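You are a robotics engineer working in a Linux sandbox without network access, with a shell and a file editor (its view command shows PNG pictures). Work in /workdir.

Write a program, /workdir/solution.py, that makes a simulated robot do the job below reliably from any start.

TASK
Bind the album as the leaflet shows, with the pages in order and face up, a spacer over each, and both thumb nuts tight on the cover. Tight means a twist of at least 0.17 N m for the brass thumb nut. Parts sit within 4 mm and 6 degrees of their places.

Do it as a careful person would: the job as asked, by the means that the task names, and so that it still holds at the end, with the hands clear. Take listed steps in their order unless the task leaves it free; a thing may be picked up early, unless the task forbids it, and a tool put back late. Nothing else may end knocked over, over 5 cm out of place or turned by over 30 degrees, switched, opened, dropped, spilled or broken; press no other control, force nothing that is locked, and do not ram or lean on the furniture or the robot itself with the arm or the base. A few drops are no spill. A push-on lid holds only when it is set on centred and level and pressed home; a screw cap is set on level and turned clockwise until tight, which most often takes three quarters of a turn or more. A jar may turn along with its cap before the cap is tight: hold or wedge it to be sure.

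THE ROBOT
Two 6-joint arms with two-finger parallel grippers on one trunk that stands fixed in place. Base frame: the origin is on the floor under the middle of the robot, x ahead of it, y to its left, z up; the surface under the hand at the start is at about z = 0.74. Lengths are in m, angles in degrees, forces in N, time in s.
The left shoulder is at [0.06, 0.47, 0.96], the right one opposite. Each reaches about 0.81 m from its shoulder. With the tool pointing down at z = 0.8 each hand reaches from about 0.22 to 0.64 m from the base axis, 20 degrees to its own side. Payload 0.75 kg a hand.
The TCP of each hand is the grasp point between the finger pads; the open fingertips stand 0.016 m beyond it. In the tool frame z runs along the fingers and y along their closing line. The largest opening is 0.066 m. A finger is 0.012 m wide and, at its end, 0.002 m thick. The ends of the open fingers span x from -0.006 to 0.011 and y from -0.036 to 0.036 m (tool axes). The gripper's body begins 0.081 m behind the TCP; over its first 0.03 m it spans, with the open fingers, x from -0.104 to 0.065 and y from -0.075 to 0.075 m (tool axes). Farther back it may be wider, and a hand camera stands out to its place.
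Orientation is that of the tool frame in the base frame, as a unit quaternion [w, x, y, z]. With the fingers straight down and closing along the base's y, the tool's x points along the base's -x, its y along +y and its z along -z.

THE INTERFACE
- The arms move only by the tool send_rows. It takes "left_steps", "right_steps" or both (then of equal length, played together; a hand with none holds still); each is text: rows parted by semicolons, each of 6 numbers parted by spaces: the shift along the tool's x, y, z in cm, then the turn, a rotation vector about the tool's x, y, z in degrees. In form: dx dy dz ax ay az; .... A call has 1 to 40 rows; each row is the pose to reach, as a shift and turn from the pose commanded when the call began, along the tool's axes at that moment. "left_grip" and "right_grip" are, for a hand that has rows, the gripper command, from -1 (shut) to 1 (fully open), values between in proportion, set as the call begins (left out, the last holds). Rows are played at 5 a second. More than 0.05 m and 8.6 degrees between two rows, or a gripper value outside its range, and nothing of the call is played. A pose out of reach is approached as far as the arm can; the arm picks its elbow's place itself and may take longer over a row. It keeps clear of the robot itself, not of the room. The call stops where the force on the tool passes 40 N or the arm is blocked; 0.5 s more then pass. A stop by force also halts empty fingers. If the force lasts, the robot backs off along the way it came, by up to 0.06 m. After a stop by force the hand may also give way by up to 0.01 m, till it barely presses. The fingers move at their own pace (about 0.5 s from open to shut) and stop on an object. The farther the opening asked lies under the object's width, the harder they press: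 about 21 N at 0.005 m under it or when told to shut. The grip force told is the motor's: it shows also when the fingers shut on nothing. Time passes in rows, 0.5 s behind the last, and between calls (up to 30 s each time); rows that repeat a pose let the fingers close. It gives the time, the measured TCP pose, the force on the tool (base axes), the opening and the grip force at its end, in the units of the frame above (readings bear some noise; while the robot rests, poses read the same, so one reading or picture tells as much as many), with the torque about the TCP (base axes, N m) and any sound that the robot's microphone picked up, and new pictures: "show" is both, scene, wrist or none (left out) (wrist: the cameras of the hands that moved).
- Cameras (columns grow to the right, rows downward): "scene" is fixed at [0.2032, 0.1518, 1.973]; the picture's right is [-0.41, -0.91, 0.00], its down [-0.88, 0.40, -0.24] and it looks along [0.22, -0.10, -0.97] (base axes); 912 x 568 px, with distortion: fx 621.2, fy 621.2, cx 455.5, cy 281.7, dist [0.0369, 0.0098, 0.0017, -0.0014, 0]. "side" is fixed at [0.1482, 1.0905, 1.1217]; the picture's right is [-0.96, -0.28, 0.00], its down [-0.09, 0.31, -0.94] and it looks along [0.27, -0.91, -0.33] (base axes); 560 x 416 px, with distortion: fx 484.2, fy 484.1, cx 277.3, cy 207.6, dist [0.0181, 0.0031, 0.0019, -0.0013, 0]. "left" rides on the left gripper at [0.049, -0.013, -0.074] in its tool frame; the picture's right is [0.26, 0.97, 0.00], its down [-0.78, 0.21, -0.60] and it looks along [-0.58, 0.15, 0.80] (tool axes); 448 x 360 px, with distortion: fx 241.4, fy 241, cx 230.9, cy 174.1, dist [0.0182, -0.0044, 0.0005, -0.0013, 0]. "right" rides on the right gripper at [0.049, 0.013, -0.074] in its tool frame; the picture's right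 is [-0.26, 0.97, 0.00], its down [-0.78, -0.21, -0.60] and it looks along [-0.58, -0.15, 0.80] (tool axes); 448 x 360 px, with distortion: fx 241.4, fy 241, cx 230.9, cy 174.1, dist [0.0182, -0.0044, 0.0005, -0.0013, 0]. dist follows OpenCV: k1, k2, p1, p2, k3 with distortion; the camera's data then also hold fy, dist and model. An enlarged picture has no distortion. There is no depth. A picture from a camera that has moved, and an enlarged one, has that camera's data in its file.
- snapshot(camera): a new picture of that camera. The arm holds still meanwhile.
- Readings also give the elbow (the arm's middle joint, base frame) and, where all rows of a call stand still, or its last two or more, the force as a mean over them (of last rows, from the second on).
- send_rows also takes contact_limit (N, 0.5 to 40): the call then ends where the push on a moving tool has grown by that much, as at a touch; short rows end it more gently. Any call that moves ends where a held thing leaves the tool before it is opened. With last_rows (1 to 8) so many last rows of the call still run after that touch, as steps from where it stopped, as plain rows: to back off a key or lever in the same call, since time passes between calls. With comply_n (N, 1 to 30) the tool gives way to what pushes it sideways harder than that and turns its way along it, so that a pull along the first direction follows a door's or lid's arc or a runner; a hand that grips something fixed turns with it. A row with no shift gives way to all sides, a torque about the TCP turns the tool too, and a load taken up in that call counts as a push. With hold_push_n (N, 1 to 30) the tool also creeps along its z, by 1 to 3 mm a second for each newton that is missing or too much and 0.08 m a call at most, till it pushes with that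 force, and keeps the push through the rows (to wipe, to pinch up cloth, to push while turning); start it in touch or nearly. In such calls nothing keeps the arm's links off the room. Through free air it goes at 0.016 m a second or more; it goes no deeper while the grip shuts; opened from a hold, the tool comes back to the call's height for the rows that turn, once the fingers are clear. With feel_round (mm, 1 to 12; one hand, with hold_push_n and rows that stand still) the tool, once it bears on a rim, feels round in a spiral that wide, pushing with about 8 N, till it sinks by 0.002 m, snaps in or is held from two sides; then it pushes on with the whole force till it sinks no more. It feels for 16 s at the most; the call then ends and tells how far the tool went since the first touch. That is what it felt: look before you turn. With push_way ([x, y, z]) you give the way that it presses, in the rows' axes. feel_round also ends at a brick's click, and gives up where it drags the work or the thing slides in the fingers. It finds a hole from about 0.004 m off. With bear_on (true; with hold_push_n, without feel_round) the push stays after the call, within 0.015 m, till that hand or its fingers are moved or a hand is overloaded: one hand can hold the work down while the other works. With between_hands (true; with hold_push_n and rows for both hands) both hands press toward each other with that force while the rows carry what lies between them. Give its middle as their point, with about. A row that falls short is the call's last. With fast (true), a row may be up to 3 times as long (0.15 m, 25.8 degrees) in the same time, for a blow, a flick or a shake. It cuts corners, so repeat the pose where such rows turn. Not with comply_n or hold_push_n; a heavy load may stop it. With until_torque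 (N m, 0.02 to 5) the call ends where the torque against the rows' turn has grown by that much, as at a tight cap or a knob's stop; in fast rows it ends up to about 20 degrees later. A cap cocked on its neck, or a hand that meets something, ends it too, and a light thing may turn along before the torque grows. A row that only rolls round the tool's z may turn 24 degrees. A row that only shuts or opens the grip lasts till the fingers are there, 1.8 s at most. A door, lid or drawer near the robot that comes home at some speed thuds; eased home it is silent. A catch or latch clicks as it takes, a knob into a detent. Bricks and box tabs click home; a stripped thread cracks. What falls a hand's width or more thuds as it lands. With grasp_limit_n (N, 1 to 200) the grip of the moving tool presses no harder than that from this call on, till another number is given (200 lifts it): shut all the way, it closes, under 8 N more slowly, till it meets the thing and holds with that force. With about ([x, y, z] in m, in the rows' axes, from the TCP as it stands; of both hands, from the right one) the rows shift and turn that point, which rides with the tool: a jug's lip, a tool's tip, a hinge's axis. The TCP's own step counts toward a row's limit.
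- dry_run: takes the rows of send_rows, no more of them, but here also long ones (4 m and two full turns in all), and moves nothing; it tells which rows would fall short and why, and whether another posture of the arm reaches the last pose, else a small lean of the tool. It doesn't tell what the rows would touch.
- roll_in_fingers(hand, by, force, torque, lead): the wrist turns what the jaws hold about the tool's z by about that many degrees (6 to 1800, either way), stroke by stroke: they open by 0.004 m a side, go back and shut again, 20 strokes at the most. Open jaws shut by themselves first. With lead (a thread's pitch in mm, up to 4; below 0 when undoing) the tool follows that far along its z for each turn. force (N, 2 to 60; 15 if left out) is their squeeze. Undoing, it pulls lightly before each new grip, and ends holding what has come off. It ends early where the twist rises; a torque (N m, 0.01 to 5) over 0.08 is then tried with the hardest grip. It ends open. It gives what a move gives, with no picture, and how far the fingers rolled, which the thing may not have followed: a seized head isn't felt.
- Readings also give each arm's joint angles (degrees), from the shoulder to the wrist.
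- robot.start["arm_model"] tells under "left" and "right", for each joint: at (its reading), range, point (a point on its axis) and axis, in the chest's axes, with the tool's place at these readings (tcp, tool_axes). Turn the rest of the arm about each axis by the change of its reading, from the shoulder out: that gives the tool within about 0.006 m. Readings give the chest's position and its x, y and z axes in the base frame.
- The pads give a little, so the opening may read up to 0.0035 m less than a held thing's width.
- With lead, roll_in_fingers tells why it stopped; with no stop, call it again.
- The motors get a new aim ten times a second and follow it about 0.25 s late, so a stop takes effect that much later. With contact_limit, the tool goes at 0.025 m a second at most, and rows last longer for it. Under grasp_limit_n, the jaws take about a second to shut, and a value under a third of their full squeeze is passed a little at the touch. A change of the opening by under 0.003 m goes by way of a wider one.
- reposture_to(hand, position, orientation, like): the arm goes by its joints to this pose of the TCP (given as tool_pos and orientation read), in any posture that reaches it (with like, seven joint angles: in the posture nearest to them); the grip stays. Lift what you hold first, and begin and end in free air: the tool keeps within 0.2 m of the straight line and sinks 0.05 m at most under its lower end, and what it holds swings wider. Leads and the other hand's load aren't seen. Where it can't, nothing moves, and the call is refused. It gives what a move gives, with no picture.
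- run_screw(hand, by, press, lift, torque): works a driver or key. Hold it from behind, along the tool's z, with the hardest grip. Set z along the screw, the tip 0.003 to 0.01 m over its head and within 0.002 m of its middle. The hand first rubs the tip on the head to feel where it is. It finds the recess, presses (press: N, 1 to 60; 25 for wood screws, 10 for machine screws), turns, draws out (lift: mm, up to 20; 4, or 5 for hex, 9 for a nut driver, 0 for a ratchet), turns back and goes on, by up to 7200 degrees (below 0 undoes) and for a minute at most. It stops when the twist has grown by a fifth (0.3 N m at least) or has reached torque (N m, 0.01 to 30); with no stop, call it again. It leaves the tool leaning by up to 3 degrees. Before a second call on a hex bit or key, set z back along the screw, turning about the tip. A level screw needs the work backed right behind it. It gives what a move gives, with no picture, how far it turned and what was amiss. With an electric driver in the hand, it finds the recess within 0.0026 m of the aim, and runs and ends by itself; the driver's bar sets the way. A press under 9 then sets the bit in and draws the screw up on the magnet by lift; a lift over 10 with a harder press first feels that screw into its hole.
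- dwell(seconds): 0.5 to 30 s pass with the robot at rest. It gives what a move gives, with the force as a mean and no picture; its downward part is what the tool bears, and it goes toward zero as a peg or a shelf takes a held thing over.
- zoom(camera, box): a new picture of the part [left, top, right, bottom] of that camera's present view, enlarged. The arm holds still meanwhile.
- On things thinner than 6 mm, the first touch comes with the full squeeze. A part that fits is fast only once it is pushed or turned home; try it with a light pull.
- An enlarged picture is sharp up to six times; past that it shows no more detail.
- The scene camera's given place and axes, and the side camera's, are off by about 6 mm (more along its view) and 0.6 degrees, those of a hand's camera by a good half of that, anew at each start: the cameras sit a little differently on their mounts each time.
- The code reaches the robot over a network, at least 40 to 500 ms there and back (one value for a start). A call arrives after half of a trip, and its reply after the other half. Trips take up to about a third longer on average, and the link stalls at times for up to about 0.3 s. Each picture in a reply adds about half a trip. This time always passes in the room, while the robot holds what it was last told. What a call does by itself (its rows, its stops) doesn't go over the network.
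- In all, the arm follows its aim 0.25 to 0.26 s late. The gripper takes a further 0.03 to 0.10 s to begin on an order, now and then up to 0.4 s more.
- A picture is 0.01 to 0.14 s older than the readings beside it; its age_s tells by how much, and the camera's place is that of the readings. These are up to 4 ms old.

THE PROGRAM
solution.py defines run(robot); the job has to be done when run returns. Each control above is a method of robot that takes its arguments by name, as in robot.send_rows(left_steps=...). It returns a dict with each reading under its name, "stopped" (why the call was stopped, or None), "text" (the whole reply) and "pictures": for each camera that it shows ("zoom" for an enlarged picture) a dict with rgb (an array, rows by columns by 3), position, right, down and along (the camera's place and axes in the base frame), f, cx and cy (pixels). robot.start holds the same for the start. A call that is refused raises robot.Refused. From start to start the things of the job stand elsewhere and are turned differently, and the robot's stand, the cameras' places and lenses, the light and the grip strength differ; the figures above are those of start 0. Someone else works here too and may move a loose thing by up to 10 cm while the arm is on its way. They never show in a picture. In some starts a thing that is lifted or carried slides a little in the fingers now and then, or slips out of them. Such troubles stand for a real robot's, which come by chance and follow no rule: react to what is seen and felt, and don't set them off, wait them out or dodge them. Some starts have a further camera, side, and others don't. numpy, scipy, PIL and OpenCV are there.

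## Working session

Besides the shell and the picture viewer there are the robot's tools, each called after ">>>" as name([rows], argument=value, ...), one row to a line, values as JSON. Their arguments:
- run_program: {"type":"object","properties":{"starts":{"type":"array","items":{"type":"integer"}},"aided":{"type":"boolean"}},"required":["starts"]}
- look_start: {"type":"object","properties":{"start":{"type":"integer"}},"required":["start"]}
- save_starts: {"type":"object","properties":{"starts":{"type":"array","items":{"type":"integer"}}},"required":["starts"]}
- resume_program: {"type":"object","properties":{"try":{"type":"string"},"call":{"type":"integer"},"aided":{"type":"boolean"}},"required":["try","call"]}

Start 0 reads:
t: 0.0
left_tool_pos: [0.3746, 0.1856, 1.0013]
left_orientation: [-0.009, 0.001, 1.0, 0.008]
left_force: [0.9, -0.2, -0.3]
left_moment: [-0.01, 0.0, 0.02]
left_opening: 0.066
left_finger_force: 0.1
left_joint angles: [42.1, 14.1, 0.0, 82.7, 0.0, 84.6, 42.0]
left_elbow: [0.157, 0.3818, 1.236]
right_tool_pos: [0.3083, -0.1726, 1.0631]
right_orientation: [-0.007, -0.002, 1.0, -0.008]
right_force: [0.4, 0.4, 0.0]
right_moment: [0.01, 0.01, -0.03]
right_opening: 0.066
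right_finger_force: 0.0
right_joint angles: [50.1, 6.2, 0.0, 81.7, 0.0, 93.3, 49.8]
right_elbow: [0.119, -0.4001, 1.2521]
chest position: [0.0001, -0.0, 0.96]
chest axes: [[1.0, 0.0, 0.0], [0.0, 1.0, 0.0], [0.0, 0.0, 1.0]]
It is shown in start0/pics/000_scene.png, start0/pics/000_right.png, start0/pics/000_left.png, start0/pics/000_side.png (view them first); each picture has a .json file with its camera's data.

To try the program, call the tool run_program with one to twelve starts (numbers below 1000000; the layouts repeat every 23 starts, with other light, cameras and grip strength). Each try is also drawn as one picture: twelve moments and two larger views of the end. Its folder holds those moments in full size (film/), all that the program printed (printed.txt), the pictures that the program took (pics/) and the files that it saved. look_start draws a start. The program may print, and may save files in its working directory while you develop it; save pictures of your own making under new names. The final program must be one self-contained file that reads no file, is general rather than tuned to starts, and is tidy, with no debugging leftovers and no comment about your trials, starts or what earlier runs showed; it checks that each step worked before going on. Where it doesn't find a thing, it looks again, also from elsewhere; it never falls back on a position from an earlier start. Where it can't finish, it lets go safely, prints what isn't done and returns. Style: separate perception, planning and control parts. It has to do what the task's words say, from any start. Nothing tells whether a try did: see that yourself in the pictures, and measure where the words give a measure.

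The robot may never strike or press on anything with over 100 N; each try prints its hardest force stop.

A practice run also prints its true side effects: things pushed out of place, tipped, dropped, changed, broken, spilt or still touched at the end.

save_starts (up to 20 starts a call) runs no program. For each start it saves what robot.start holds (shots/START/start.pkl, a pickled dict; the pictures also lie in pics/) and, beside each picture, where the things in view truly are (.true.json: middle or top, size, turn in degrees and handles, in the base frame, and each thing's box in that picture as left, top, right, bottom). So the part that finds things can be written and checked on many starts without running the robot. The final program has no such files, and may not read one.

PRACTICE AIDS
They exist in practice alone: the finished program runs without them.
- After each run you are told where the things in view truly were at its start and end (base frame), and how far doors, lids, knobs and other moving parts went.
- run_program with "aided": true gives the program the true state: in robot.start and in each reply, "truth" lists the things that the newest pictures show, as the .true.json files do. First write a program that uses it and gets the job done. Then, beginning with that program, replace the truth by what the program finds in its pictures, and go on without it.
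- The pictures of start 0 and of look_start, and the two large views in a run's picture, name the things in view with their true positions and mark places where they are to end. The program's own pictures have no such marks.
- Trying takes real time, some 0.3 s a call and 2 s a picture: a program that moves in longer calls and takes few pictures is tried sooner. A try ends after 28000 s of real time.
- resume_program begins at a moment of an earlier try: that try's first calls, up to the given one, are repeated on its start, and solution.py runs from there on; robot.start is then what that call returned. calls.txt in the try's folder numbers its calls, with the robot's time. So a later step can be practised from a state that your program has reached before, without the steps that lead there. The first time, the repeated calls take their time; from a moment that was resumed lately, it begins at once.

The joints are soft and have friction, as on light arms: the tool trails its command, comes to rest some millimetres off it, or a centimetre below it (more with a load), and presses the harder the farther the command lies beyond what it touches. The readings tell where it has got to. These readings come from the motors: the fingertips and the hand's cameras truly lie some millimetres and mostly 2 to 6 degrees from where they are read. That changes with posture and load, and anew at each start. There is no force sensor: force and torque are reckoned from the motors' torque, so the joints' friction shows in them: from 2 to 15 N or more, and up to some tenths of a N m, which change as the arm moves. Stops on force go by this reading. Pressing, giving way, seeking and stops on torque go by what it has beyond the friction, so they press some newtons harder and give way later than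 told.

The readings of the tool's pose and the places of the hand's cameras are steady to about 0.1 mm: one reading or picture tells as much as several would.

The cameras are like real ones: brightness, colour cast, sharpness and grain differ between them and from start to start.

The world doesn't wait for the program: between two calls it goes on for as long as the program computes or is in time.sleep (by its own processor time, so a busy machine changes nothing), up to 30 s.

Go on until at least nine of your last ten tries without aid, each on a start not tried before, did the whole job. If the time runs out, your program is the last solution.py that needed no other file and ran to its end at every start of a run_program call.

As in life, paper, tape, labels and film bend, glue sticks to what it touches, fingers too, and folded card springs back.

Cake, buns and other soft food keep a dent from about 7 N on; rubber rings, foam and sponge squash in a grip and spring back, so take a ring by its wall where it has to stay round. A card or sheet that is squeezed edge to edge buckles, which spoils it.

```bash
cd /workdir; ls -laR . | head -60; cat start0/pics/*.json | head -150; nproc; free -g; python3 -c "import cv2,scipy,numpy;print(cv2.__version__,scipy.__version__,numpy.__version__)"; pip list 2>/dev/null
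```

```text
.:
total 16
drwxr-xr-x  4 agent agent 4096 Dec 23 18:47 .
drwxr-xr-x 22 root  root  4096 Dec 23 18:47 ..
drwxr-xr-x  2 agent agent 4096 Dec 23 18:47 pics
drwxr-xr-x  3 agent agent 4096 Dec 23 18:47 start0

./pics:
total 8
drwxr-xr-x 2 agent agent 4096 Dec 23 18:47 .
drwxr-xr-x 4 agent agent 4096 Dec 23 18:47 ..

./start0:
total 12
drwxr-xr-x 3 agent agent 4096 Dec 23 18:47 .
drwxr-xr-x 4 agent agent 4096 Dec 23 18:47 ..
drwxr-xr-x 2 agent agent 4096 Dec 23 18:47 pics

./start0/pics:
total 1652
drwxr-xr-x 2 agent agent   4096 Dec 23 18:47 .
drwxr-xr-x 3 agent agent   4096 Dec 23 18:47 ..
-rw-r--r-- 1 agent agent    275 Jan  1  1970 000_left.json
-rw-r--r-- 1 agent agent 222424 Jan  1  1970 000_left.png
-rw-r--r-- 1 agent agent    280 Jan  1  1970 000_right.json
-rw-r--r-- 1 agent agent 246776 Jan  1  1970 000_right.png
-rw-r--r-- 1 agent agent    274 Jan  1  1970 000_scene.json
-rw-r--r-- 1 agent agent 811361 Jan  1  1970 000_scene.png
-rw-r--r-- 1 agent agent    276 Jan  1  1970 000_side.json
-rw-r--r-- 1 agent agent 374214 Jan  1  1970 000_side.png
{"position": [0.3274, 0.1723, 1.0756], "right": [-0.2554, 0.9666, 0.0202], "down": [0.786, 0.1954, 0.5865], "along": [0.563, 0.1657, -0.8097], "f": 241.4, "cx": 230.9, "cy": 174.1, "fy": 241.0, "dist": [0.0182, -0.0044, 0.0005, -0.0013, 0], "model": "radial", "age_s": 0.036}{"position": [0.2608, -0.1588, 1.1369], "right": [0.2509, 0.9679, -0.0186], "down": [0.7847, -0.1921, 0.5894], "along": [0.5668, -0.1624, -0.8077], "f": 241.4, "cx": 230.9, "cy": 174.1, "fy": 241.0, "dist": [0.0182, -0.0044, 0.0005, -0.0013, 0], "model": "radial", "age_s": 0.042}{"position": [0.2032, 0.1518, 1.973], "right": [-0.4127, -0.9109, 0.0], "down": [-0.8839, 0.4005, -0.2415], "along": [0.22, -0.0997, -0.9704], "f": 621.2, "cx": 455.5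, "cy": 281.7, "fy": 621.2, "dist": [0.0369, 0.0098, 0.0017, -0.0014, 0], "model": "radial", "age_s": 0.063}{"position": [0.1482, 1.0905, 1.1217], "right": [-0.9587, -0.2845, 0.0], "down": [-0.0932, 0.314, -0.9448], "along": [0.2688, -0.9058, -0.3276], "f": 484.2, "cx": 277.3, "cy": 207.6, "fy": 484.1, "dist": [0.0181, 0.0031, 0.0019, -0.0013, 0], "model": "radial", "age_s": 0.061}2
               total        used        free      shared  buff/cache   available
Mem:               3           0           3           0           0           3
Swap:              0           0           0
4.12.0 1.16.1 2.3.5
```

View /workdir/start0/pics/000_scene.png

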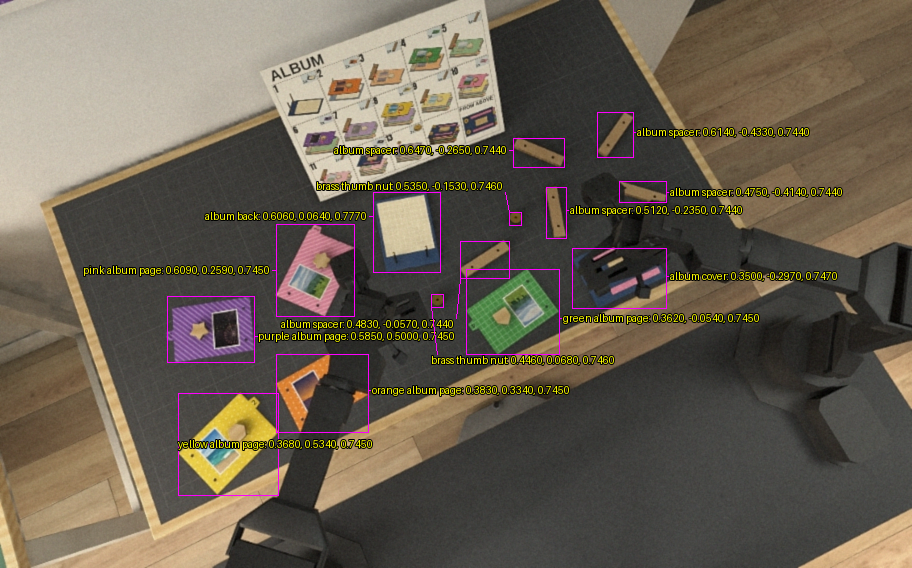

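View /workdir/start0/pics/000_right.png

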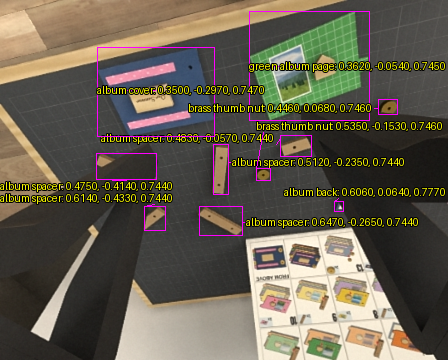

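View /workdir/start0/pics/000_left.png

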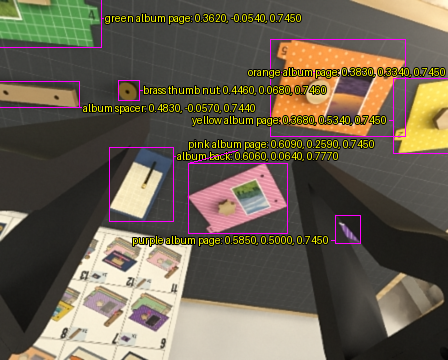

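View /workdir/start0/pics/000_side.png

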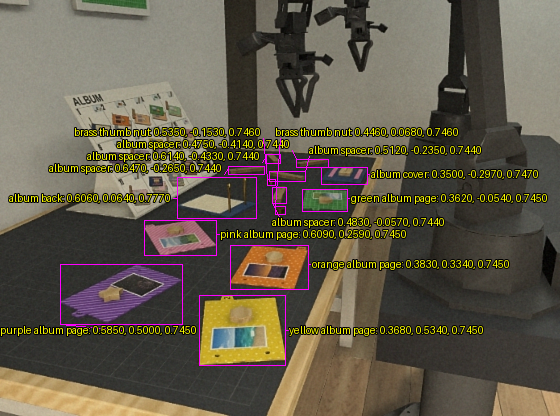

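>>> save_starts(starts=[0,1,2,3,4,5,6,7,8,9,10,11])

```text
shots/0: start.pkl, pics/000_scene.true.json, pics/000_right.true.json, pics/000_left.true.json, pics/000_side.true.json
shots/1: start.pkl, pics/000_scene.true.json, pics/000_right.true.json, pics/000_left.true.json, pics/000_side.true.json
shots/2: start.pkl, pics/000_scene.true.json, pics/000_right.true.json, pics/000_left.true.json, pics/000_side.true.json
shots/3: start.pkl, pics/000_scene.true.json, pics/000_right.true.json, pics/000_left.true.json, pics/000_side.true.json
shots/4: start.pkl, pics/000_scene.true.json, pics/000_right.true.json, pics/000_left.true.json, pics/000_side.true.json
shots/5: start.pkl, pics/000_scene.true.json, pics/000_right.true.json, pics/000_left.true.json, pics/000_side.true.json
shots/6: start.pkl, pics/000_scene.true.json, pics/000_right.true.json, pics/000_left.true.json, pics/000_side.true.json
shots/7: start.pkl, pics/000_scene.true.json, pics/000_right.true.json, pics/000_left.true.json, pics/000_side.true.json
shots/8: start.pkl, pics/000_scene.true.json, pics/000_right.true.json, pics/000_left.true.json, pics/000_side.true.json
shots/9: start.pkl, pics/000_scene.true.json, pics/000_right.true.json, pics/000_left.true.json, pics/000_side.true.json
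shots/10: start.pkl, pics/000_scene.true.json, pics/000_right.true.json, pics/000_left.true.json, pics/000_side.true.json
shots/11: start.pkl, pics/000_scene.true.json, pics/000_right.true.json, pics/000_left.true.json, pics/000_side.true.json
```

>>> save_starts(starts=[12,13,14,15,16,17,18,19,20,21,22])

```text
shots/12: start.pkl, pics/000_scene.true.json, pics/000_right.true.json, pics/000_left.true.json, pics/000_side.true.json
shots/13: start.pkl, pics/000_scene.true.json, pics/000_right.true.json, pics/000_left.true.json, pics/000_side.true.json
shots/14: start.pkl, pics/000_scene.true.json, pics/000_right.true.json, pics/000_left.true.json, pics/000_side.true.json
shots/15: start.pkl, pics/000_scene.true.json, pics/000_right.true.json, pics/000_left.true.json, pics/000_side.true.json
shots/16: start.pkl, pics/000_scene.true.json, pics/000_right.true.json, pics/000_left.true.json, pics/000_side.true.json
shots/17: start.pkl, pics/000_scene.true.json, pics/000_right.true.json, pics/000_left.true.json, pics/000_side.true.json
shots/18: start.pkl, pics/000_scene.true.json, pics/000_right.true.json, pics/000_left.true.json, pics/000_side.true.json
shots/19: start.pkl, pics/000_scene.true.json, pics/000_right.true.json, pics/000_left.true.json, pics/000_side.true.json
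shots/20: start.pkl, pics/000_scene.true.json, pics/000_right.true.json, pics/000_left.true.json, pics/000_side.true.json
shots/21: start.pkl, pics/000_scene.true.json, pics/000_right.true.json, pics/000_left.true.json, pics/000_side.true.json
shots/22: start.pkl, pics/000_scene.true.json, pics/000_right.true.json, pics/000_left.true.json, pics/000_side.true.json
```

```bash
cd /workdir; ls -R shots/0; cat shots/0/pics/000_scene.true.json; python3 -c "
import pickle
s=pickle.load(open('shots/0/start.pkl','rb'))
for k,v in s.items():
    if k=='pictures':
        for c,p in v.items(): print(c,{a:(b if a!='rgb' else b.shape) for a,b in p.items()})
    else: print(k,repr(v))
"
```

```text
shots/0:
pics
start.pkl

shots/0/pics:
000_left.json
000_left.png
000_left.true.json
000_right.json
000_right.png
000_right.true.json
000_scene.json
000_scene.png
000_scene.true.json
000_side.json
000_side.png
000_side.true.json
{"time_s": 0.0, "things": [{"name": "album back", "centre": [0.606, 0.064, 0.777], "size": [0.156, 0.112, 0.073], "yaw": -14.0, "tilt": 0, "foot_top_z": [0.74, 0.813], "box": [373, 192, 440, 272]}, {"name": "orange album page", "centre": [0.383, 0.334, 0.745], "size": [0.165, 0.108, 0.011], "yaw": -85.0, "tilt": 0, "foot_top_z": [0.74, 0.751], "box": [276, 354, 368, 432]}, {"name": "album spacer", "centre": [0.483, -0.057, 0.744], "size": [0.022, 0.108, 0.009], "yaw": -172.0, "tilt": 0, "foot_top_z": [0.74, 0.749], "box": [460, 241, 509, 278]}, {"name": "green album page", "centre": [0.362, -0.054, 0.745], "size": [0.165, 0.108, 0.011], "yaw": 100.0, "tilt": 0, "foot_top_z": [0.74, 0.751], "box": [466, 269, 559, 354]}, {"name": "album spacer", "centre": [0.647, -0.265, 0.744], "size": [0.022, 0.108, 0.009], "yaw": 130.0, "tilt": 0, "foot_top_z": [0.74, 0.749], "box":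 [513, 138, 564, 167]}, {"name": "purple album page", "centre": [0.585, 0.5, 0.745], "size": [0.165, 0.108, 0.011], "yaw": 74.0, "tilt": 0, "foot_top_z": [0.74, 0.751], "box": [167, 296, 254, 362]}, {"name": "album spacer", "centre": [0.614, -0.433, 0.744], "size": [0.022, 0.108, 0.009], "yaw": 30.0, "tilt": 0, "foot_top_z": [0.74, 0.749], "box": [597, 112, 633, 157]}, {"name": "yellow album page", "centre": [0.368, 0.534, 0.745], "size": [0.165, 0.108, 0.011], "yaw": -68.0, "tilt": 0, "foot_top_z": [0.74, 0.751], "box": [178, 393, 278, 495]}, {"name": "album spacer", "centre": [0.512, -0.235, 0.744], "size": [0.022, 0.108, 0.009], "yaw": 72.0, "tilt": 0, "foot_top_z": [0.74, 0.749], "box": [546, 187, 566, 238]}, {"name": "pink album page", "centre": [0.609, 0.259, 0.745], "size": [0.165, 0.108, 0.011], "yaw": -48.0, "tilt": 0, "foot_top_z": [0.74, 0.751], "box": [276, 224, 354, 316]}, {"name": "album spacer", "centre": [0.475, -0.414, 0.744], "size": [0.022, 0.108, 0.009], "yaw": -43.0, "tilt": 0, "foot_top_z": [0.74, 0.749], "box": [619, 181, 666, 202]}, {"name": "album cover", "centre": [0.35, -0.297, 0.747], "size": [0.156, 0.112, 0.014], "yaw": -90.0, "tilt": 0, "foot_top_z": [0.74, 0.754], "box": [572, 248, 666, 308]}, {"name": "brass thumb nut", "centre": [0.446, 0.068, 0.746], "size": [0.024, 0.024, 0.012], "yaw": -165.0, "tilt": 0, "foot_top_z": [0.74, 0.752], "box": [431, 294, 443, 307]}, {"name": "brass thumb nut", "centre": [0.535, -0.153, 0.746], "size": [0.024, 0.024, 0.012], "yaw": -19.0, "tilt": 0, "foot_top_z": [0.74, 0.752], "box": [509, 212, 521, 225]}]}stopped None
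text 't: 0.0\nleft_tool_pos: [0.3746, 0.1856, 1.0013]\nleft_orientation: [-0.009, 0.001, 1.0, 0.008]\nleft_force: [0.9, -0.2, -0.3]\nleft_moment: [-0.01, 0.0, 0.02]\nleft_opening: 0.066\nleft_finger_force: 0.1\nleft_joint angles: [42.1, 14.1, 0.0, 82.7, 0.0, 84.6, 42.0]\nleft_elbow: [0.157, 0.3818, 1.236]\nright_tool_pos: [0.3083, -0.1726, 1.0631]\nright_orientation: [-0.007, -0.002, 1.0, -0.008]\nright_force: [0.4, 0.4, 0.0]\nright_moment: [0.01, 0.01, -0.03]\nright_opening: 0.066\nright_finger_force: 0.0\nright_joint angles: [50.1, 6.2, 0.0, 81.7, 0.0, 93.3, 49.8]\nright_elbow: [0.119, -0.4001, 1.2521]\nchest position: [0.0001, -0.0, 0.96]\nchest axes: [[1.0, 0.0, 0.0], [0.0, 1.0, 0.0], [0.0, 0.0, 1.0]]'
t 0.0
left_tool_pos [0.3746, 0.1856, 1.0013]
left_orientation [-0.009, 0.001, 1.0, 0.008]
left_force [0.9, -0.2, -0.3]
left_moment [-0.01, 0.0, 0.02]
left_opening 0.066
left_finger_force 0.1
left_joint angles [42.1, 14.1, 0.0, 82.7, 0.0, 84.6, 42.0]
left_elbow [0.157, 0.3818, 1.236]
right_tool_pos [0.3083, -0.1726, 1.0631]
right_orientation [-0.007, -0.002, 1.0, -0.008]
right_force [0.4, 0.4, 0.0]
right_moment [0.01, 0.01, -0.03]
right_opening 0.066
right_finger_force 0.0
right_joint angles [50.1, 6.2, 0.0, 81.7, 0.0, 93.3, 49.8]
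right_elbow [0.119, -0.4001, 1.2521]
chest position [0.0001, -0.0, 0.96]
chest axes [[1.0, 0.0, 0.0], [0.0, 1.0, 0.0], [0.0, 0.0, 1.0]]
scene {'position': array([0.2032, 0.1518, 1.973 ]), 'right': array([-0.4127, -0.9109,  0.    ]), 'down': array([-0.8839,  0.4005, -0.2415]), 'along': array([ 0.22  , -0.0997, -0.9704]), 'f': 621.2, 'cx': 455.5, 'cy': 281.7, 'fy': 621.2, 'dist': array([ 0.0369,  0.0098,  0.0017, -0.0014,  0.    ]), 'model': 'radial', 'age_s': 0.063, 'rgb': (568, 912, 3)}
right {'position': array([ 0.2608, -0.1588,  1.1369]), 'right': array([ 0.2509,  0.9679, -0.0186]), 'down': array([ 0.7847, -0.1921,  0.5894]), 'along': array([ 0.5668, -0.1624, -0.8077]), 'f': 241.4, 'cx': 230.9, 'cy': 174.1, 'fy': 241.0, 'dist': array([ 0.0182, -0.0044,  0.0005, -0.0013,  0.    ]), 'model': 'radial', 'age_s': 0.042, 'rgb': (360, 448, 3)}
left {'position': array([0.3274, 0.1723, 1.0756]), 'right': array([-0.2554,  0.9666,  0.0202]), 'down': array([0.786 , 0.1954, 0.5865]), 'along': array([ 0.563 ,  0.1657, -0.8097]), 'f': 241.4, 'cx': 230.9, 'cy': 174.1, 'fy': 241.0, 'dist': array([ 0.0182, -0.0044,  0.0005, -0.0013,  0.    ]), 'model': 'radial', 'age_s': 0.036, 'rgb': (360, 448, 3)}
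side {'position': array([0.1482, 1.0905, 1.1217]), 'right': array([-0.9587, -0.2845,  0.    ]), 'down': array([-0.0932,  0.314 , -0.9448]), 'along': array([ 0.2688, -0.9058, -0.3276]), 'f': 484.2, 'cx': 277.3, 'cy': 207.6, 'fy': 484.1, 'dist': array([ 0.0181,  0.0031,  0.0019, -0.0013,  0.    ]), 'model': 'radial', 'age_s': 0.061, 'rgb': (416, 560, 3)}
arm_model {'left': {'at': [42.13, 14.09, 0.0, 82.7, -0.02, 84.59, 42.01], 'range': [[-175.0, 175.0], [-104.0, 70.0], [0.0, 0.0], [2.0, 178.0], [-175.0, 175.0], [-105.0, 126.0], [-175.0, 175.0]], 'point': [[0.06, 0.47, -0.048], [0.06, 0.47, 0.0], [0.06, 0.47, 0.0], [0.157, 0.3823, 0.2765], [0.3043, 0.249, 0.2529], [0.3779, 0.1824, 0.2411], [0.3761, 0.1841, 0.1363]], 'axis': [[0.0, 0.0, -1.0], [0.6709, 0.7416, 0.0], [0.0, 0.0, 0.0], [0.6709, 0.7416, 0.0], [-0.7364, 0.6662, 0.1181], [0.6709, 0.7416, 0.0004], [0.0175, -0.0164, 0.9997]], 'slides': [False, False, False, False, False, False, False], 'tcp': [0.3745, 0.1857, 0.0414], 'tool_axes': [[-0.9999, 0.0013, 0.0167], [0.0016, 0.9999, 0.0163], [-0.0167, 0.0164, -0.9997]]}, 'right': {'at': [50.11, 6.23, 0.0, 81.66, 0.03, 93.31, 49.84], 'range': [[-175.0, 175.0], [-104.0, 70.0], [0.0, 0.0], [2.0, 178.0], [-175.0, 175.0], [-105.0, 126.0], [-175.0, 175.0]], 'point': [[0.06, -0.47, -0.0481], [0.06, -0.47, 0.0], [0.06, -0.47, 0.0], [0.1188, -0.3996, 0.2918], [0.247, -0.2462, 0.2991], [0.3111, -0.1695, 0.3028], [0.3096, -0.1712, 0.1981]], 'axis': [[0.0, 0.0, 1.0], [-0.7673, 0.6413, 0.0], [0.0, 0.0, 0.0], [-0.7673, 0.6413, 0.0], [0.6408, 0.7668, 0.0368], [-0.7673, 0.6413, 0.0005], [-0.0139, -0.0158, -0.9998]], 'slides': [False, False, False, False, False, False, False], 'tcp': [0.3084, -0.1727, 0.1031], 'tool_axes': [[-0.9999, -0.0039, 0.0131], [-0.0041, 0.9999, -0.0157], [-0.0131, -0.0158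, -0.9998]]}}
```

```bash
cd /workdir; cat > /tmp/m.py <<'E'
import pickle,json,numpy as np,cv2
for i in range(23):
    s=pickle.load(open(f'shots/{i}/start.pkl','rb'))
    t=json.load(open(f'shots/{i}/pics/000_scene.true.json'))
    print(i, [k for k in s if isinstance(s[k],dict)], s['scene']['position'], s['scene']['f'], s['scene']['rgb'].shape, s['left_tool_pos'], s['right_tool_pos'], s['chest position'])
    for th in t['things']:
        print('   ',th['name'],th['centre'],th['size'],th['yaw'])
E
python3 /tmp/m.py | head -230
```

```text
Traceback (most recent call last):
  File "/tmp/m.py", line 5, in <module>
    print(i, [k for k in s if isinstance(s[k],dict)], s['scene']['position'], s['scene']['f'], s['scene']['rgb'].shape, s['left_tool_pos'], s['right_tool_pos'], s['chest position'])
                                                      ~^^^^^^^^^
KeyError: 'scene'
```

View /workdir/shots/0/pics/000_scene.png

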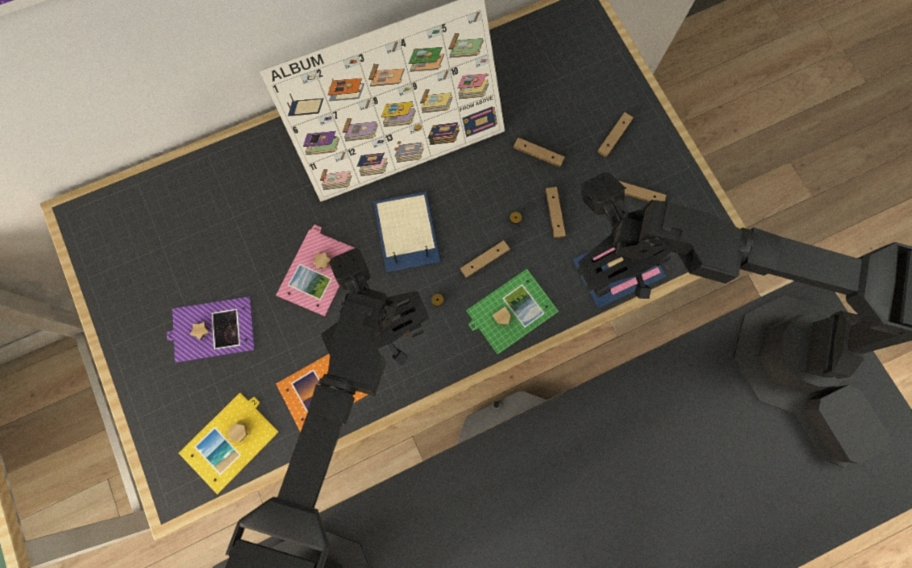

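```bash
cd /workdir; cat > /tmp/m.py <<'E'
import pickle,json,numpy as np,cv2
for i in range(23):
    s=pickle.load(open(f'shots/{i}/start.pkl','rb'))
    P=s['pictures']
    t=json.load(open(f'shots/{i}/pics/000_scene.true.json'))
    print(i, list(P), P['scene']['position'], P['scene']['f'], P['scene']['rgb'].shape, s['left_tool_pos'], s['right_tool_pos'], s['chest position'], s['arm_model']['left']['point'][1])
    print('   ', ' | '.join(f"{th['name'].replace('album ','').replace(' page','').replace('brass thumb ','')} {th['centre'][0]:.2f},{th['centre'][1]:.2f},{th['yaw']:.0f}" for th in t['things']))
    print('   ', set((th['name'].split()[-1],tuple(th['size']),tuple(th['foot_top_z'])) for th in t['things']))
E
python3 /tmp/m.py
```

```text
0 ['scene', 'right', 'left', 'side'] [0.2032 0.1518 1.973 ] 621.2 (568, 912, 3) [0.3746, 0.1856, 1.0013] [0.3083, -0.1726, 1.0631] [0.0001, -0.0, 0.96] [0.06, 0.47, 0.0]
    back 0.61,0.06,-14 | orange 0.38,0.33,-85 | spacer 0.48,-0.06,-172 | green 0.36,-0.05,100 | spacer 0.65,-0.27,130 | purple 0.58,0.50,74 | spacer 0.61,-0.43,30 | yellow 0.37,0.53,-68 | spacer 0.51,-0.23,72 | pink 0.61,0.26,-48 | spacer 0.47,-0.41,-43 | cover 0.35,-0.30,-90 | nut 0.45,0.07,-165 | nut 0.54,-0.15,-19
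    {('spacer', (0.022, 0.108, 0.009), (0.74, 0.749)), ('page', (0.165, 0.108, 0.011), (0.74, 0.751)), ('nut', (0.024, 0.024, 0.012), (0.74, 0.752)), ('cover', (0.156, 0.112, 0.014), (0.74, 0.754)), ('back', (0.156, 0.112, 0.073), (0.74, 0.813))}
1 ['scene', 'right', 'left', 'side'] [ 0.2579 -0.3155  1.8974] 603.2 (568, 912, 3) [0.3344, 0.1131, 0.9811] [0.3459, -0.2341, 1.0186] [0.0001, -0.0001, 0.9599] [0.06, 0.47, 0.0]
    back 0.48,0.03,-110 | orange 0.32,0.15,99 | spacer 0.47,-0.10,-95 | green 0.33,-0.17,-90 | spacer 0.55,-0.18,-67 | purple 0.54,0.47,2 | spacer 0.48,-0.25,-89 | yellow 0.29,0.39,-89 | spacer 0.51,-0.37,-124 | pink 0.46,0.23,-98 | spacer 0.55,-0.49,-83 | cover 0.30,-0.38,-87 | nut 0.23,-0.16,28 | nut 0.34,-0.02,-93 | leaflet 0.74,0.14,-75
    {('spacer', (0.022, 0.108, 0.009), (0.74, 0.749)), ('page', (0.165, 0.108, 0.011), (0.74, 0.751)), ('leaflet', (0.42, 0.193, 0.265), (0.74, 1.005)), ('nut', (0.024, 0.024, 0.012), (0.74, 0.752)), ('cover', (0.156, 0.112, 0.014), (0.74, 0.754)), ('back', (0.156, 0.112, 0.073), (0.74, 0.813))}
2 ['scene', 'right', 'left', 'side'] [ 0.155  -0.1227  1.9181] 629.4 (568, 912, 3) [0.3405, 0.0936, 0.987] [0.2687, -0.108, 1.0633] [0.0002, 0.0001, 0.9601] [0.06, 0.47, 0.0]
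    back 0.38,0.01,-101 | orange 0.29,0.20,-89 | spacer 0.53,-0.14,94 | green 0.32,-0.20,-76 | spacer 0.49,-0.20,-97 | purple 0.57,0.49,119 | spacer 0.48,-0.27,-80 | yellow 0.32,0.43,-91 | spacer 0.55,-0.08,-107 | pink 0.49,0.22,-73 | spacer 0.48,-0.39,-163 | cover 0.33,-0.42,58 | nut 0.51,0.10,-37 | nut 0.28,0.04,38
    {('spacer', (0.022, 0.108, 0.009), (0.74, 0.749)), ('page', (0.165, 0.108, 0.011), (0.74, 0.751)), ('nut', (0.024, 0.024, 0.012), (0.74, 0.752)), ('cover', (0.156, 0.112, 0.014), (0.74, 0.754)), ('back', (0.156, 0.112, 0.073), (0.74, 0.813))}
3 ['scene', 'right', 'left', 'side'] [ 0.451  -0.0458  1.9566] 539.7 (568, 912, 3) [0.2679, 0.1107, 1.0594] [0.2689, -0.1064, 1.0739] [-0.0, 0.0001, 0.9601] [0.06, 0.47, 0.0]
    back 0.54,0.02,162 | orange 0.31,0.22,-72 | spacer 0.54,-0.13,-87 | green 0.32,-0.20,-86 | spacer 0.52,-0.19,-82 | purple 0.61,0.45,-45 | spacer 0.29,0.01,92 | yellow 0.34,0.43,-4 | spacer 0.53,-0.34,-84 | pink 0.53,0.21,-157 | spacer 0.48,-0.42,-140 | cover 0.33,-0.46,92 | nut 0.23,0.06,-7 | nut 0.35,0.06,71
    {('spacer', (0.022, 0.108, 0.009), (0.74, 0.749)), ('page', (0.165, 0.108, 0.011), (0.74, 0.751)), ('nut', (0.024, 0.024, 0.012), (0.74, 0.752)), ('cover', (0.156, 0.112, 0.014), (0.74, 0.754)), ('back', (0.156, 0.112, 0.073), (0.74, 0.813))}
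4 ['scene', 'right', 'left', 'side'] [ 0.2037 -0.0079  1.9029] 629.6 (568, 912, 3) [0.3515, 0.227, 1.0766] [0.3387, -0.0959, 0.9968] [-0.0, -0.0002, 0.9599] [0.06, 0.47, 0.0]
    back 0.38,0.08,-94 | orange 0.36,0.29,62 | spacer 0.51,0.08,-142 | green 0.38,-0.13,-82 | spacer 0.58,-0.10,-75 | purple 0.59,0.46,-180 | spacer 0.56,-0.17,-77 | yellow 0.37,0.52,76 | spacer 0.64,-0.24,-97 | pink 0.57,0.27,-79 | spacer 0.54,-0.37,150 | cover 0.38,-0.34,-167 | nut 0.59,0.13,163 | nut 0.48,-0.01,-103
    {('spacer', (0.022, 0.108, 0.009), (0.74, 0.749)), ('page', (0.165, 0.108, 0.011), (0.74, 0.751)), ('nut', (0.024, 0.024, 0.012), (0.74, 0.752)), ('cover', (0.156, 0.112, 0.014), (0.74, 0.754)), ('back', (0.156, 0.112, 0.073), (0.74, 0.813))}
5 ['scene', 'right', 'left', 'side'] [0.1204 0.2507 2.1921] 756.2 (568, 912, 3) [0.3405, 0.0947, 1.027] [0.31, -0.1697, 1.0518] [-0.0001, 0.0001, 0.96] [0.06, 0.47, 0.0]
    back 0.51,0.00,5 | orange 0.41,0.17,-84 | spacer 0.61,-0.13,27 | green 0.40,-0.24,-89 | spacer 0.50,-0.10,87 | purple 0.62,0.41,88 | spacer 0.57,-0.32,-121 | yellow 0.43,0.40,-103 | spacer 0.71,-0.22,-19 | pink 0.60,0.16,13 | spacer 0.73,-0.40,87 | cover 0.43,-0.43,-95 | nut 0.35,-0.02,1 | nut 0.37,-0.08,-23
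    {('spacer', (0.022, 0.108, 0.009), (0.74, 0.749)), ('page', (0.165, 0.108, 0.011), (0.74, 0.751)), ('nut', (0.024, 0.024, 0.012), (0.74, 0.752)), ('cover', (0.156, 0.112, 0.014), (0.74, 0.754)), ('back', (0.156, 0.112, 0.073), (0.74, 0.813))}
6 ['scene', 'right', 'left', 'side'] [0.506  0.1235 1.9437] 697.2 (568, 912, 3) [0.3777, 0.2749, 1.0136] [0.2805, -0.0686, 1.0799] [0.0, -0.0, 0.96] [0.06, 0.47, 0.0]
    back 0.43,0.15,-90 | orange 0.28,0.23,-105 | spacer 0.50,-0.01,-20 | green 0.26,-0.04,3 | spacer 0.41,-0.14,-90 | purple 0.50,0.58,101 | spacer 0.55,-0.19,-149 | yellow 0.24,0.55,84 | spacer 0.42,-0.18,-91 | pink 0.50,0.35,97 | spacer 0.44,-0.36,51 | cover 0.26,-0.23,-103 | nut 0.53,0.12,-76 | nut 0.26,0.08,33 | leaflet 0.72,0.12,-81
    {('spacer', (0.022, 0.108, 0.009), (0.74, 0.749)), ('page', (0.165, 0.108, 0.011), (0.74, 0.751)), ('leaflet', (0.42, 0.193, 0.265), (0.74, 1.005)), ('nut', (0.024, 0.024, 0.012), (0.74, 0.752)), ('cover', (0.156, 0.112, 0.014), (0.74, 0.754)), ('back', (0.156, 0.112, 0.073), (0.74, 0.813))}
7 ['scene', 'right', 'left', 'side'] [0.0311 0.0266 2.2398] 756.2 (568, 912, 3) [0.3255, 0.1368, 1.0032] [0.3626, -0.2071, 1.006] [0.0, -0.0, 0.9601] [0.06, 0.47, 0.0]
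    back 0.46,0.03,-8 | orange 0.32,0.23,-79 | spacer 0.47,-0.18,-94 | green 0.33,-0.23,-103 | spacer 0.48,-0.09,-118 | purple 0.52,0.45,-172 | spacer 0.59,-0.25,-67 | yellow 0.31,0.43,-108 | spacer 0.52,-0.34,-97 | pink 0.53,0.20,-170 | spacer 0.50,-0.45,156 | cover 0.32,-0.41,-168 | nut 0.32,-0.04,-70 | nut 0.28,0.02,-35
    {('spacer', (0.022, 0.108, 0.009), (0.74, 0.749)), ('page', (0.165, 0.108, 0.011), (0.74, 0.751)), ('nut', (0.024, 0.024, 0.012), (0.74, 0.752)), ('cover', (0.156, 0.112, 0.014), (0.74, 0.754)), ('back', (0.156, 0.112, 0.073), (0.74, 0.813))}
8 ['scene', 'right', 'left', 'side'] [-0.0305  0.3787  2.2103] 756.2 (568, 912, 3) [0.4326, 0.3448, 1.0523] [0.2857, -0.031, 1.052] [0.0, -0.0001, 0.96] [0.06, 0.47, 0.0]
    back 0.42,0.17,-97 | orange 0.31,0.38,-86 | spacer 0.56,0.17,-19 | green 0.31,-0.05,-105 | spacer 0.51,-0.33,-90 | purple 0.61,0.62,8 | spacer 0.48,-0.04,-73 | yellow 0.29,0.59,-90 | spacer 0.48,-0.14,65 | pink 0.51,0.42,-173 | spacer 0.54,-0.23,-123 | cover 0.31,-0.25,-79 | nut 0.24,0.12,166 | nut 0.42,0.04,-15
    {('spacer', (0.022, 0.108, 0.009), (0.74, 0.749)), ('page', (0.165, 0.108, 0.011), (0.74, 0.751)), ('nut', (0.024, 0.024, 0.012), (0.74, 0.752)), ('cover', (0.156, 0.112, 0.014), (0.74, 0.754)), ('back', (0.156, 0.112, 0.073), (0.74, 0.813))}
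9 ['scene', 'right', 'left', 'side'] [0.2495 0.1401 1.939 ] 756.2 (568, 912, 3) [0.3206, 0.149, 1.0205] [0.3215, -0.1461, 1.0151] [0.0, 0.0001, 0.9598] [0.06, 0.47, 0.0]
    back 0.54,0.03,7 | orange 0.40,0.23,-89 | spacer 0.68,-0.12,139 | green 0.41,-0.18,-179 | spacer 0.63,-0.48,133 | purple 0.60,0.46,-134 | spacer 0.69,-0.20,-92 | yellow 0.42,0.42,-102 | spacer 0.60,-0.27,-111 | pink 0.61,0.24,-115 | spacer 0.74,-0.38,-110 | cover 0.40,-0.36,-91 | nut 0.36,-0.05,4 | nut 0.38,0.02,130
    {('spacer', (0.022, 0.108, 0.009), (0.74, 0.749)), ('page', (0.165, 0.108, 0.011), (0.74, 0.751)), ('nut', (0.024, 0.024, 0.012), (0.74, 0.752)), ('cover', (0.156, 0.112, 0.014), (0.74, 0.754)), ('back', (0.156, 0.112, 0.073), (0.74, 0.813))}
10 ['scene', 'right', 'left', 'side'] [0.2342 0.0593 1.9395] 668.8 (568, 912, 3) [0.324, 0.1421, 0.9979] [0.3893, -0.1471, 0.9609] [-0.0001, 0.0001, 0.9601] [0.06, 0.47, 0.0]
    back 0.57,0.02,3 | orange 0.38,0.19,-81 | spacer 0.63,-0.16,178 | green 0.35,-0.17,-97 | spacer 0.54,-0.32,-92 | purple 0.58,0.50,-48 | spacer 0.41,0.03,146 | yellow 0.36,0.45,-77 | spacer 0.56,-0.44,-92 | pink 0.57,0.20,15 | spacer 0.56,-0.14,165 | cover 0.34,-0.37,-92 | nut 0.50,-0.12,-175 | nut 0.34,-0.06,-177
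    {('spacer', (0.022, 0.108, 0.009), (0.74, 0.749)), ('page', (0.165, 0.108, 0.011), (0.74, 0.751)), ('nut', (0.024, 0.024, 0.012), (0.74, 0.752)), ('cover', (0.156, 0.112, 0.014), (0.74, 0.754)), ('back', (0.156, 0.112, 0.073), (0.74, 0.813))}
11 ['scene', 'right', 'left', 'side'] [0.0813 0.307  1.8972] 722.3 (568, 912, 3) [0.4518, 0.3566, 1.0152] [0.3492, -0.0419, 0.9597] [-0.0, 0.0, 0.9599] [0.06, 0.47, 0.0]
    back 0.53,0.16,140 | orange 0.37,0.36,-83 | spacer 0.49,-0.01,-12 | green 0.34,-0.07,-87 | spacer 0.63,-0.28,91 | purple 0.56,0.59,133 | spacer 0.56,-0.10,94 | yellow 0.35,0.62,77 | spacer 0.59,-0.17,-74 | pink 0.59,0.37,143 | spacer 0.50,-0.25,-99 | cover 0.36,-0.30,96 | nut 0.30,0.23,35 | nut 0.39,0.11,104
    {('spacer', (0.022, 0.108, 0.009), (0.74, 0.749)), ('page', (0.165, 0.108, 0.011), (0.74, 0.751)), ('nut', (0.024, 0.024, 0.012), (0.74, 0.752)), ('cover', (0.156, 0.112, 0.014), (0.74, 0.754)), ('back', (0.156, 0.112, 0.073), (0.74, 0.813))}
12 ['scene', 'right', 'left', 'side'] [ 0.1569 -0.3639  1.8881] 644.3 (568, 912, 3) [0.285, 0.0494, 1.0369] [0.3611, -0.2087, 1.0379] [0.0001, 0.0002, 0.9599] [0.06, 0.47, 0.0]
    back 0.49,-0.02,-91 | orange 0.36,0.20,-2 | spacer 0.35,0.04,-97 | green 0.37,-0.26,-105 | spacer 0.61,-0.26,-108 | purple 0.61,0.38,-133 | spacer 0.62,-0.41,-118 | yellow 0.38,0.38,-90 | spacer 0.52,-0.19,93 | pink 0.54,0.17,-96 | spacer 0.51,-0.54,174 | cover 0.37,-0.54,-107 | nut 0.39,-0.04,-147 | nut 0.31,0.10,-170
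    {('spacer', (0.022, 0.108, 0.009), (0.74, 0.749)), ('page', (0.165, 0.108, 0.011), (0.74, 0.751)), ('nut', (0.024, 0.024, 0.012), (0.74, 0.752)), ('cover', (0.156, 0.112, 0.014), (0.74, 0.754)), ('back', (0.156, 0.112, 0.073), (0.74, 0.813))}
13 ['scene', 'right', 'left', 'side'] [-0.0421  0.196   1.8824] 679.4 (568, 912, 3) [0.3535, 0.3964, 0.9852] [0.3481, -0.0455, 0.9852] [0.0001, -0.0002, 0.9601] [0.06, 0.47, 0.0]
    back 0.43,0.17,-78 | orange 0.30,0.37,-83 | spacer 0.58,-0.11,-105 | green 0.32,-0.02,-89 | spacer 0.55,-0.05,-93 | purple 0.48,0.60,90 | spacer 0.23,0.01,178 | yellow 0.30,0.59,-92 | spacer 0.59,0.09,-93 | pink 0.47,0.38,20 | spacer 0.46,-0.25,10 | cover 0.30,-0.34,-79 | nut 0.58,0.21,-54 | nut 0.26,0.14,60
    {('spacer', (0.022, 0.108, 0.009), (0.74, 0.749)), ('page', (0.165, 0.108, 0.011), (0.74, 0.751)), ('nut', (0.024, 0.024, 0.012), (0.74, 0.752)), ('cover', (0.156, 0.112, 0.014), (0.74, 0.754)), ('back', (0.156, 0.112, 0.073), (0.74, 0.813))}
14 ['scene', 'right', 'left', 'side'] [ 0.2293 -0.1709  1.9065] 622.8 (568, 912, 3) [0.2812, 0.0692, 1.069] [0.3151, -0.1611, 1.0634] [-0.0, 0.0001, 0.9599] [0.06, 0.47, 0.0]
    back 0.48,-0.04,89 | orange 0.36,0.15,-104 | spacer 0.48,-0.20,177 | green 0.39,-0.27,-84 | spacer 0.63,-0.06,-21 | purple 0.68,0.40,115 | spacer 0.63,-0.19,114 | yellow 0.40,0.36,-79 | spacer 0.54,-0.35,-123 | pink 0.52,0.17,85 | spacer 0.67,-0.45,80 | cover 0.39,-0.48,-9 | nut 0.31,0.01,165 | nut 0.31,-0.03,-1
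    {('spacer', (0.022, 0.108, 0.009), (0.74, 0.749)), ('page', (0.165, 0.108, 0.011), (0.74, 0.751)), ('nut', (0.024, 0.024, 0.012), (0.74, 0.752)), ('cover', (0.156, 0.112, 0.014), (0.74, 0.754)), ('back', (0.156, 0.112, 0.073), (0.74, 0.813))}
15 ['scene', 'right', 'left', 'side'] [0.078  0.2228 2.2313] 756.2 (568, 912, 3) [0.3703, 0.194, 1.0033] [0.324, -0.1407, 1.0211] [0.0, 0.0001, 0.9601] [0.06, 0.47, 0.0]
    back 0.49,0.08,-85 | orange 0.43,0.30,87 | spacer 0.62,0.07,160 | green 0.36,-0.10,164 | spacer 0.52,-0.13,-61 | purple 0.59,0.53,-102 | spacer 0.63,-0.14,32 | yellow 0.36,0.50,-84 | spacer 0.56,-0.36,-89 | pink 0.60,0.33,-176 | spacer 0.55,-0.29,-76 | cover 0.37,-0.32,-77 | nut 0.59,-0.03,-153 | nut 0.62,0.19,-113
    {('spacer', (0.022, 0.108, 0.009), (0.74, 0.749)), ('page', (0.165, 0.108, 0.011), (0.74, 0.751)), ('nut', (0.024, 0.024, 0.012), (0.74, 0.752)), ('cover', (0.156, 0.112, 0.014), (0.74, 0.754)), ('back', (0.156, 0.112, 0.073), (0.74, 0.813))}
16 ['scene', 'right', 'left', 'side'] [0.0208 0.2238 2.2011] 756.2 (568, 912, 3) [0.362, 0.2092, 1.0257] [0.3339, -0.112, 0.9858] [-0.0, 0.0001, 0.9601] [0.06, 0.47, 0.0]
    back 0.49,0.07,-177 | orange 0.35,0.32,-94 | spacer 0.47,0.17,108 | green 0.35,-0.09,-92 | spacer 0.35,0.07,-13 | purple 0.50,0.46,94 | spacer 0.64,-0.09,-116 | yellow 0.30,0.52,-88 | spacer 0.58,-0.20,139 | pink 0.52,0.29,-167 | spacer 0.50,-0.33,-109 | cover 0.31,-0.29,-90 | nut 0.37,0.19,4 | nut 0.27,0.06,-3 | leaflet 0.74,0.18,-85
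    {('spacer', (0.022, 0.108, 0.009), (0.74, 0.749)), ('page', (0.165, 0.108, 0.011), (0.74, 0.751)), ('leaflet', (0.42, 0.193, 0.265), (0.74, 1.005)), ('nut', (0.024, 0.024, 0.012), (0.74, 0.752)), ('cover', (0.156, 0.112, 0.014), (0.74, 0.754)), ('back', (0.156, 0.112, 0.073), (0.74, 0.813))}
17 ['scene', 'right', 'left', 'side'] [0.0066 0.4444 2.1521] 740.1 (568, 912, 3) [0.3546, 0.2224, 1.0752] [0.341, -0.0886, 1.0207] [-0.0001, 0.0002, 0.9601] [0.06, 0.47, 0.0]
    back 0.56,0.07,-106 | orange 0.30,0.22,-87 | spacer 0.60,-0.33,104 | green 0.31,-0.15,-90 | spacer 0.63,-0.09,41 | purple 0.55,0.47,148 | spacer 0.44,-0.10,104 | yellow 0.29,0.47,-94 | spacer 0.42,0.13,-27 | pink 0.55,0.27,-3 | spacer 0.55,-0.19,78 | cover 0.34,-0.34,-100 | nut 0.28,0.04,136 | nut 0.41,0.29,-89
    {('spacer', (0.022, 0.108, 0.009), (0.74, 0.749)), ('page', (0.165, 0.108, 0.011), (0.74, 0.751)), ('nut', (0.024, 0.024, 0.012), (0.74, 0.752)), ('cover', (0.156, 0.112, 0.014), (0.74, 0.754)), ('back', (0.156, 0.112, 0.073), (0.74, 0.813))}
18 ['scene', 'right', 'left', 'side'] [0.1833 0.1476 1.884 ] 587.9 (568, 912, 3) [0.2745, 0.0926, 1.0813] [0.2601, -0.1272, 1.0842] [-0.0001, 0.0001, 0.9599] [0.06, 0.47, 0.0]
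    back 0.46,-0.02,-91 | orange 0.38,0.17,-96 | spacer 0.53,-0.15,-91 | green 0.35,-0.23,-95 | spacer 0.60,-0.49,-100 | purple 0.67,0.40,-22 | spacer 0.73,-0.24,-179 | yellow 0.35,0.37,76 | spacer 0.55,-0.39,-80 | pink 0.53,0.21,-102 | spacer 0.58,-0.29,60 | cover 0.36,-0.46,102 | nut 0.30,-0.07,11 | nut 0.49,-0.23,-144
    {('spacer', (0.022, 0.108, 0.009), (0.74, 0.749)), ('page', (0.165, 0.108, 0.011), (0.74, 0.751)), ('nut', (0.024, 0.024, 0.012), (0.74, 0.752)), ('cover', (0.156, 0.112, 0.014), (0.74, 0.754)), ('back', (0.156, 0.112, 0.073), (0.74, 0.813))}
19 ['scene', 'right', 'left', 'side'] [ 0.0833 -0.0117  1.945 ] 740.7 (568, 912, 3) [0.3317, 0.1232, 1.0024] [0.2645, -0.1165, 1.0803] [-0.0, -0.0001, 0.9602] [0.06, 0.47, 0.0]
    back 0.51,0.07,79 | orange 0.30,0.26,-86 | spacer 0.50,-0.08,-96 | green 0.31,-0.17,-89 | spacer 0.46,-0.14,-102 | purple 0.56,0.51,-102 | spacer 0.59,-0.39,110 | yellow 0.31,0.55,74 | spacer 0.49,-0.26,-93 | pink 0.51,0.28,-94 | spacer 0.47,-0.32,-90 | cover 0.33,-0.36,-76 | nut 0.39,0.03,-127 | nut 0.41,-0.04,177
    {('spacer', (0.022, 0.108, 0.009), (0.74, 0.749)), ('page', (0.165, 0.108, 0.011), (0.74, 0.751)), ('nut', (0.024, 0.024, 0.012), (0.74, 0.752)), ('cover', (0.156, 0.112, 0.014), (0.74, 0.754)), ('back', (0.156, 0.112, 0.073), (0.74, 0.813))}
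20 ['scene', 'right', 'left', 'side'] [0.1823 0.2702 1.949 ] 641.6 (568, 912, 3) [0.3433, 0.2393, 1.0064] [0.3456, -0.0625, 0.96] [0.0, 0.0001, 0.9601] [0.06, 0.47, 0.0]
    back 0.54,0.09,179 | orange 0.31,0.25,-85 | spacer 0.65,-0.17,-72 | green 0.30,-0.09,-96 | spacer 0.52,-0.09,-63 | purple 0.52,0.51,-55 | spacer 0.44,-0.22,88 | yellow 0.32,0.45,-94 | spacer 0.56,-0.44,22 | pink 0.47,0.27,-86 | spacer 0.43,-0.32,-18 | cover 0.29,-0.34,-91 | nut 0.57,0.23,-16 | nut 0.43,-0.04,-173
    {('spacer', (0.022, 0.108, 0.009), (0.74, 0.749)), ('page', (0.165, 0.108, 0.011), (0.74, 0.751)), ('nut', (0.024, 0.024, 0.012), (0.74, 0.752)), ('cover', (0.156, 0.112, 0.014), (0.74, 0.754)), ('back', (0.156, 0.112, 0.073), (0.74, 0.813))}
21 ['scene', 'right', 'left', 'side'] [-0.0548  0.125   2.2179] 756.2 (568, 912, 3) [0.3904, 0.3531, 1.0323] [0.3452, -0.0652, 1.0063] [0.0, -0.0001, 0.9601] [0.06, 0.47, 0.0]
    back 0.43,0.14,-92 | orange 0.26,0.28,-87 | spacer 0.41,-0.00,50 | green 0.24,-0.11,-94 | spacer 0.36,-0.16,-9 | purple 0.49,0.51,-90 | spacer 0.49,-0.06,-171 | yellow 0.26,0.51,-104 | spacer 0.57,-0.21,112 | pink 0.42,0.32,-92 | spacer 0.53,-0.33,-87 | cover 0.33,-0.32,-102 | nut 0.30,0.12,82 | nut 0.54,0.03,-109 | leaflet 0.71,0.21,-76
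    {('spacer', (0.022, 0.108, 0.009), (0.74, 0.749)), ('page', (0.165, 0.108, 0.011), (0.74, 0.751)), ('leaflet', (0.42, 0.193, 0.265), (0.74, 1.005)), ('nut', (0.024, 0.024, 0.012), (0.74, 0.752)), ('cover', (0.156, 0.112, 0.014), (0.74, 0.754)), ('back', (0.156, 0.112, 0.073), (0.74, 0.813))}
22 ['scene', 'right', 'left', 'side'] [-0.152  -0.1266  2.1823] 756.2 (568, 912, 3) [0.324, 0.1416, 1.0433] [0.3285, -0.1301, 1.0434] [-0.0001, -0.0001, 0.9598] [0.06, 0.47, 0.0]
    back 0.43,0.03,-90 | orange 0.30,0.22,-86 | spacer 0.56,-0.03,3 | green 0.32,-0.14,-171 | spacer 0.56,-0.19,-111 | purple 0.52,0.52,-97 | spacer 0.40,-0.25,-80 | yellow 0.32,0.49,91 | spacer 0.56,-0.27,-95 | pink 0.50,0.27,-39 | spacer 0.52,-0.39,-11 | cover 0.30,-0.37,-88 | nut 0.33,0.01,42 | nut 0.44,-0.12,-20
    {('spacer', (0.022, 0.108, 0.009), (0.74, 0.749)), ('page', (0.165, 0.108, 0.011), (0.74, 0.751)), ('nut', (0.024, 0.024, 0.012), (0.74, 0.752)), ('cover', (0.156, 0.112, 0.014), (0.74, 0.754)), ('back', (0.156, 0.112, 0.073), (0.74, 0.813))}
```

```bash
cd /workdir; cat > solution.py <<'E'
import numpy as np, cv2, pickle
def run(robot):
    s=robot.start
    print(list(s.keys()))
    print(s.get('truth'))
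    print([m for m in dir(robot) if not m.startswith('_')])
    for name,cam,box in [('leaf','scene',[255,0,510,205]),('leaf1','scene',[260,40,400,150]),('leaf2','scene',[370,60,510,170]),('back','scene',[350,180,470,280]),('purple','scene',[160,285,270,370]),('yellow','scene',[170,390,290,500]),('green','scene',[455,235,570,360]),('sp','scene',[500,130,600,240]),
      ('sback','side',[170,165,265,230]),('syel','side',[190,285,300,370]),('spur','side',[55,255,190,330]),('ssp','side',[220,150,370,220]),('sleaf','side',[50,75,210,225]),('sgrip','side',[260,30,400,120]),
      ('lcam','left',[0,0,448,360])]:
        r=robot.zoom(camera=cam,box=box)
        p=r['pictures']['zoom']
        print(name,{a:(b if a!='rgb' else b.shape) for a,b in p.items()}, r.get('t'))
        cv2.imwrite(f'z_{name}.png',p['rgb'][...,::-1])
    print(r['text'])
E
```

```text
(no output)
```

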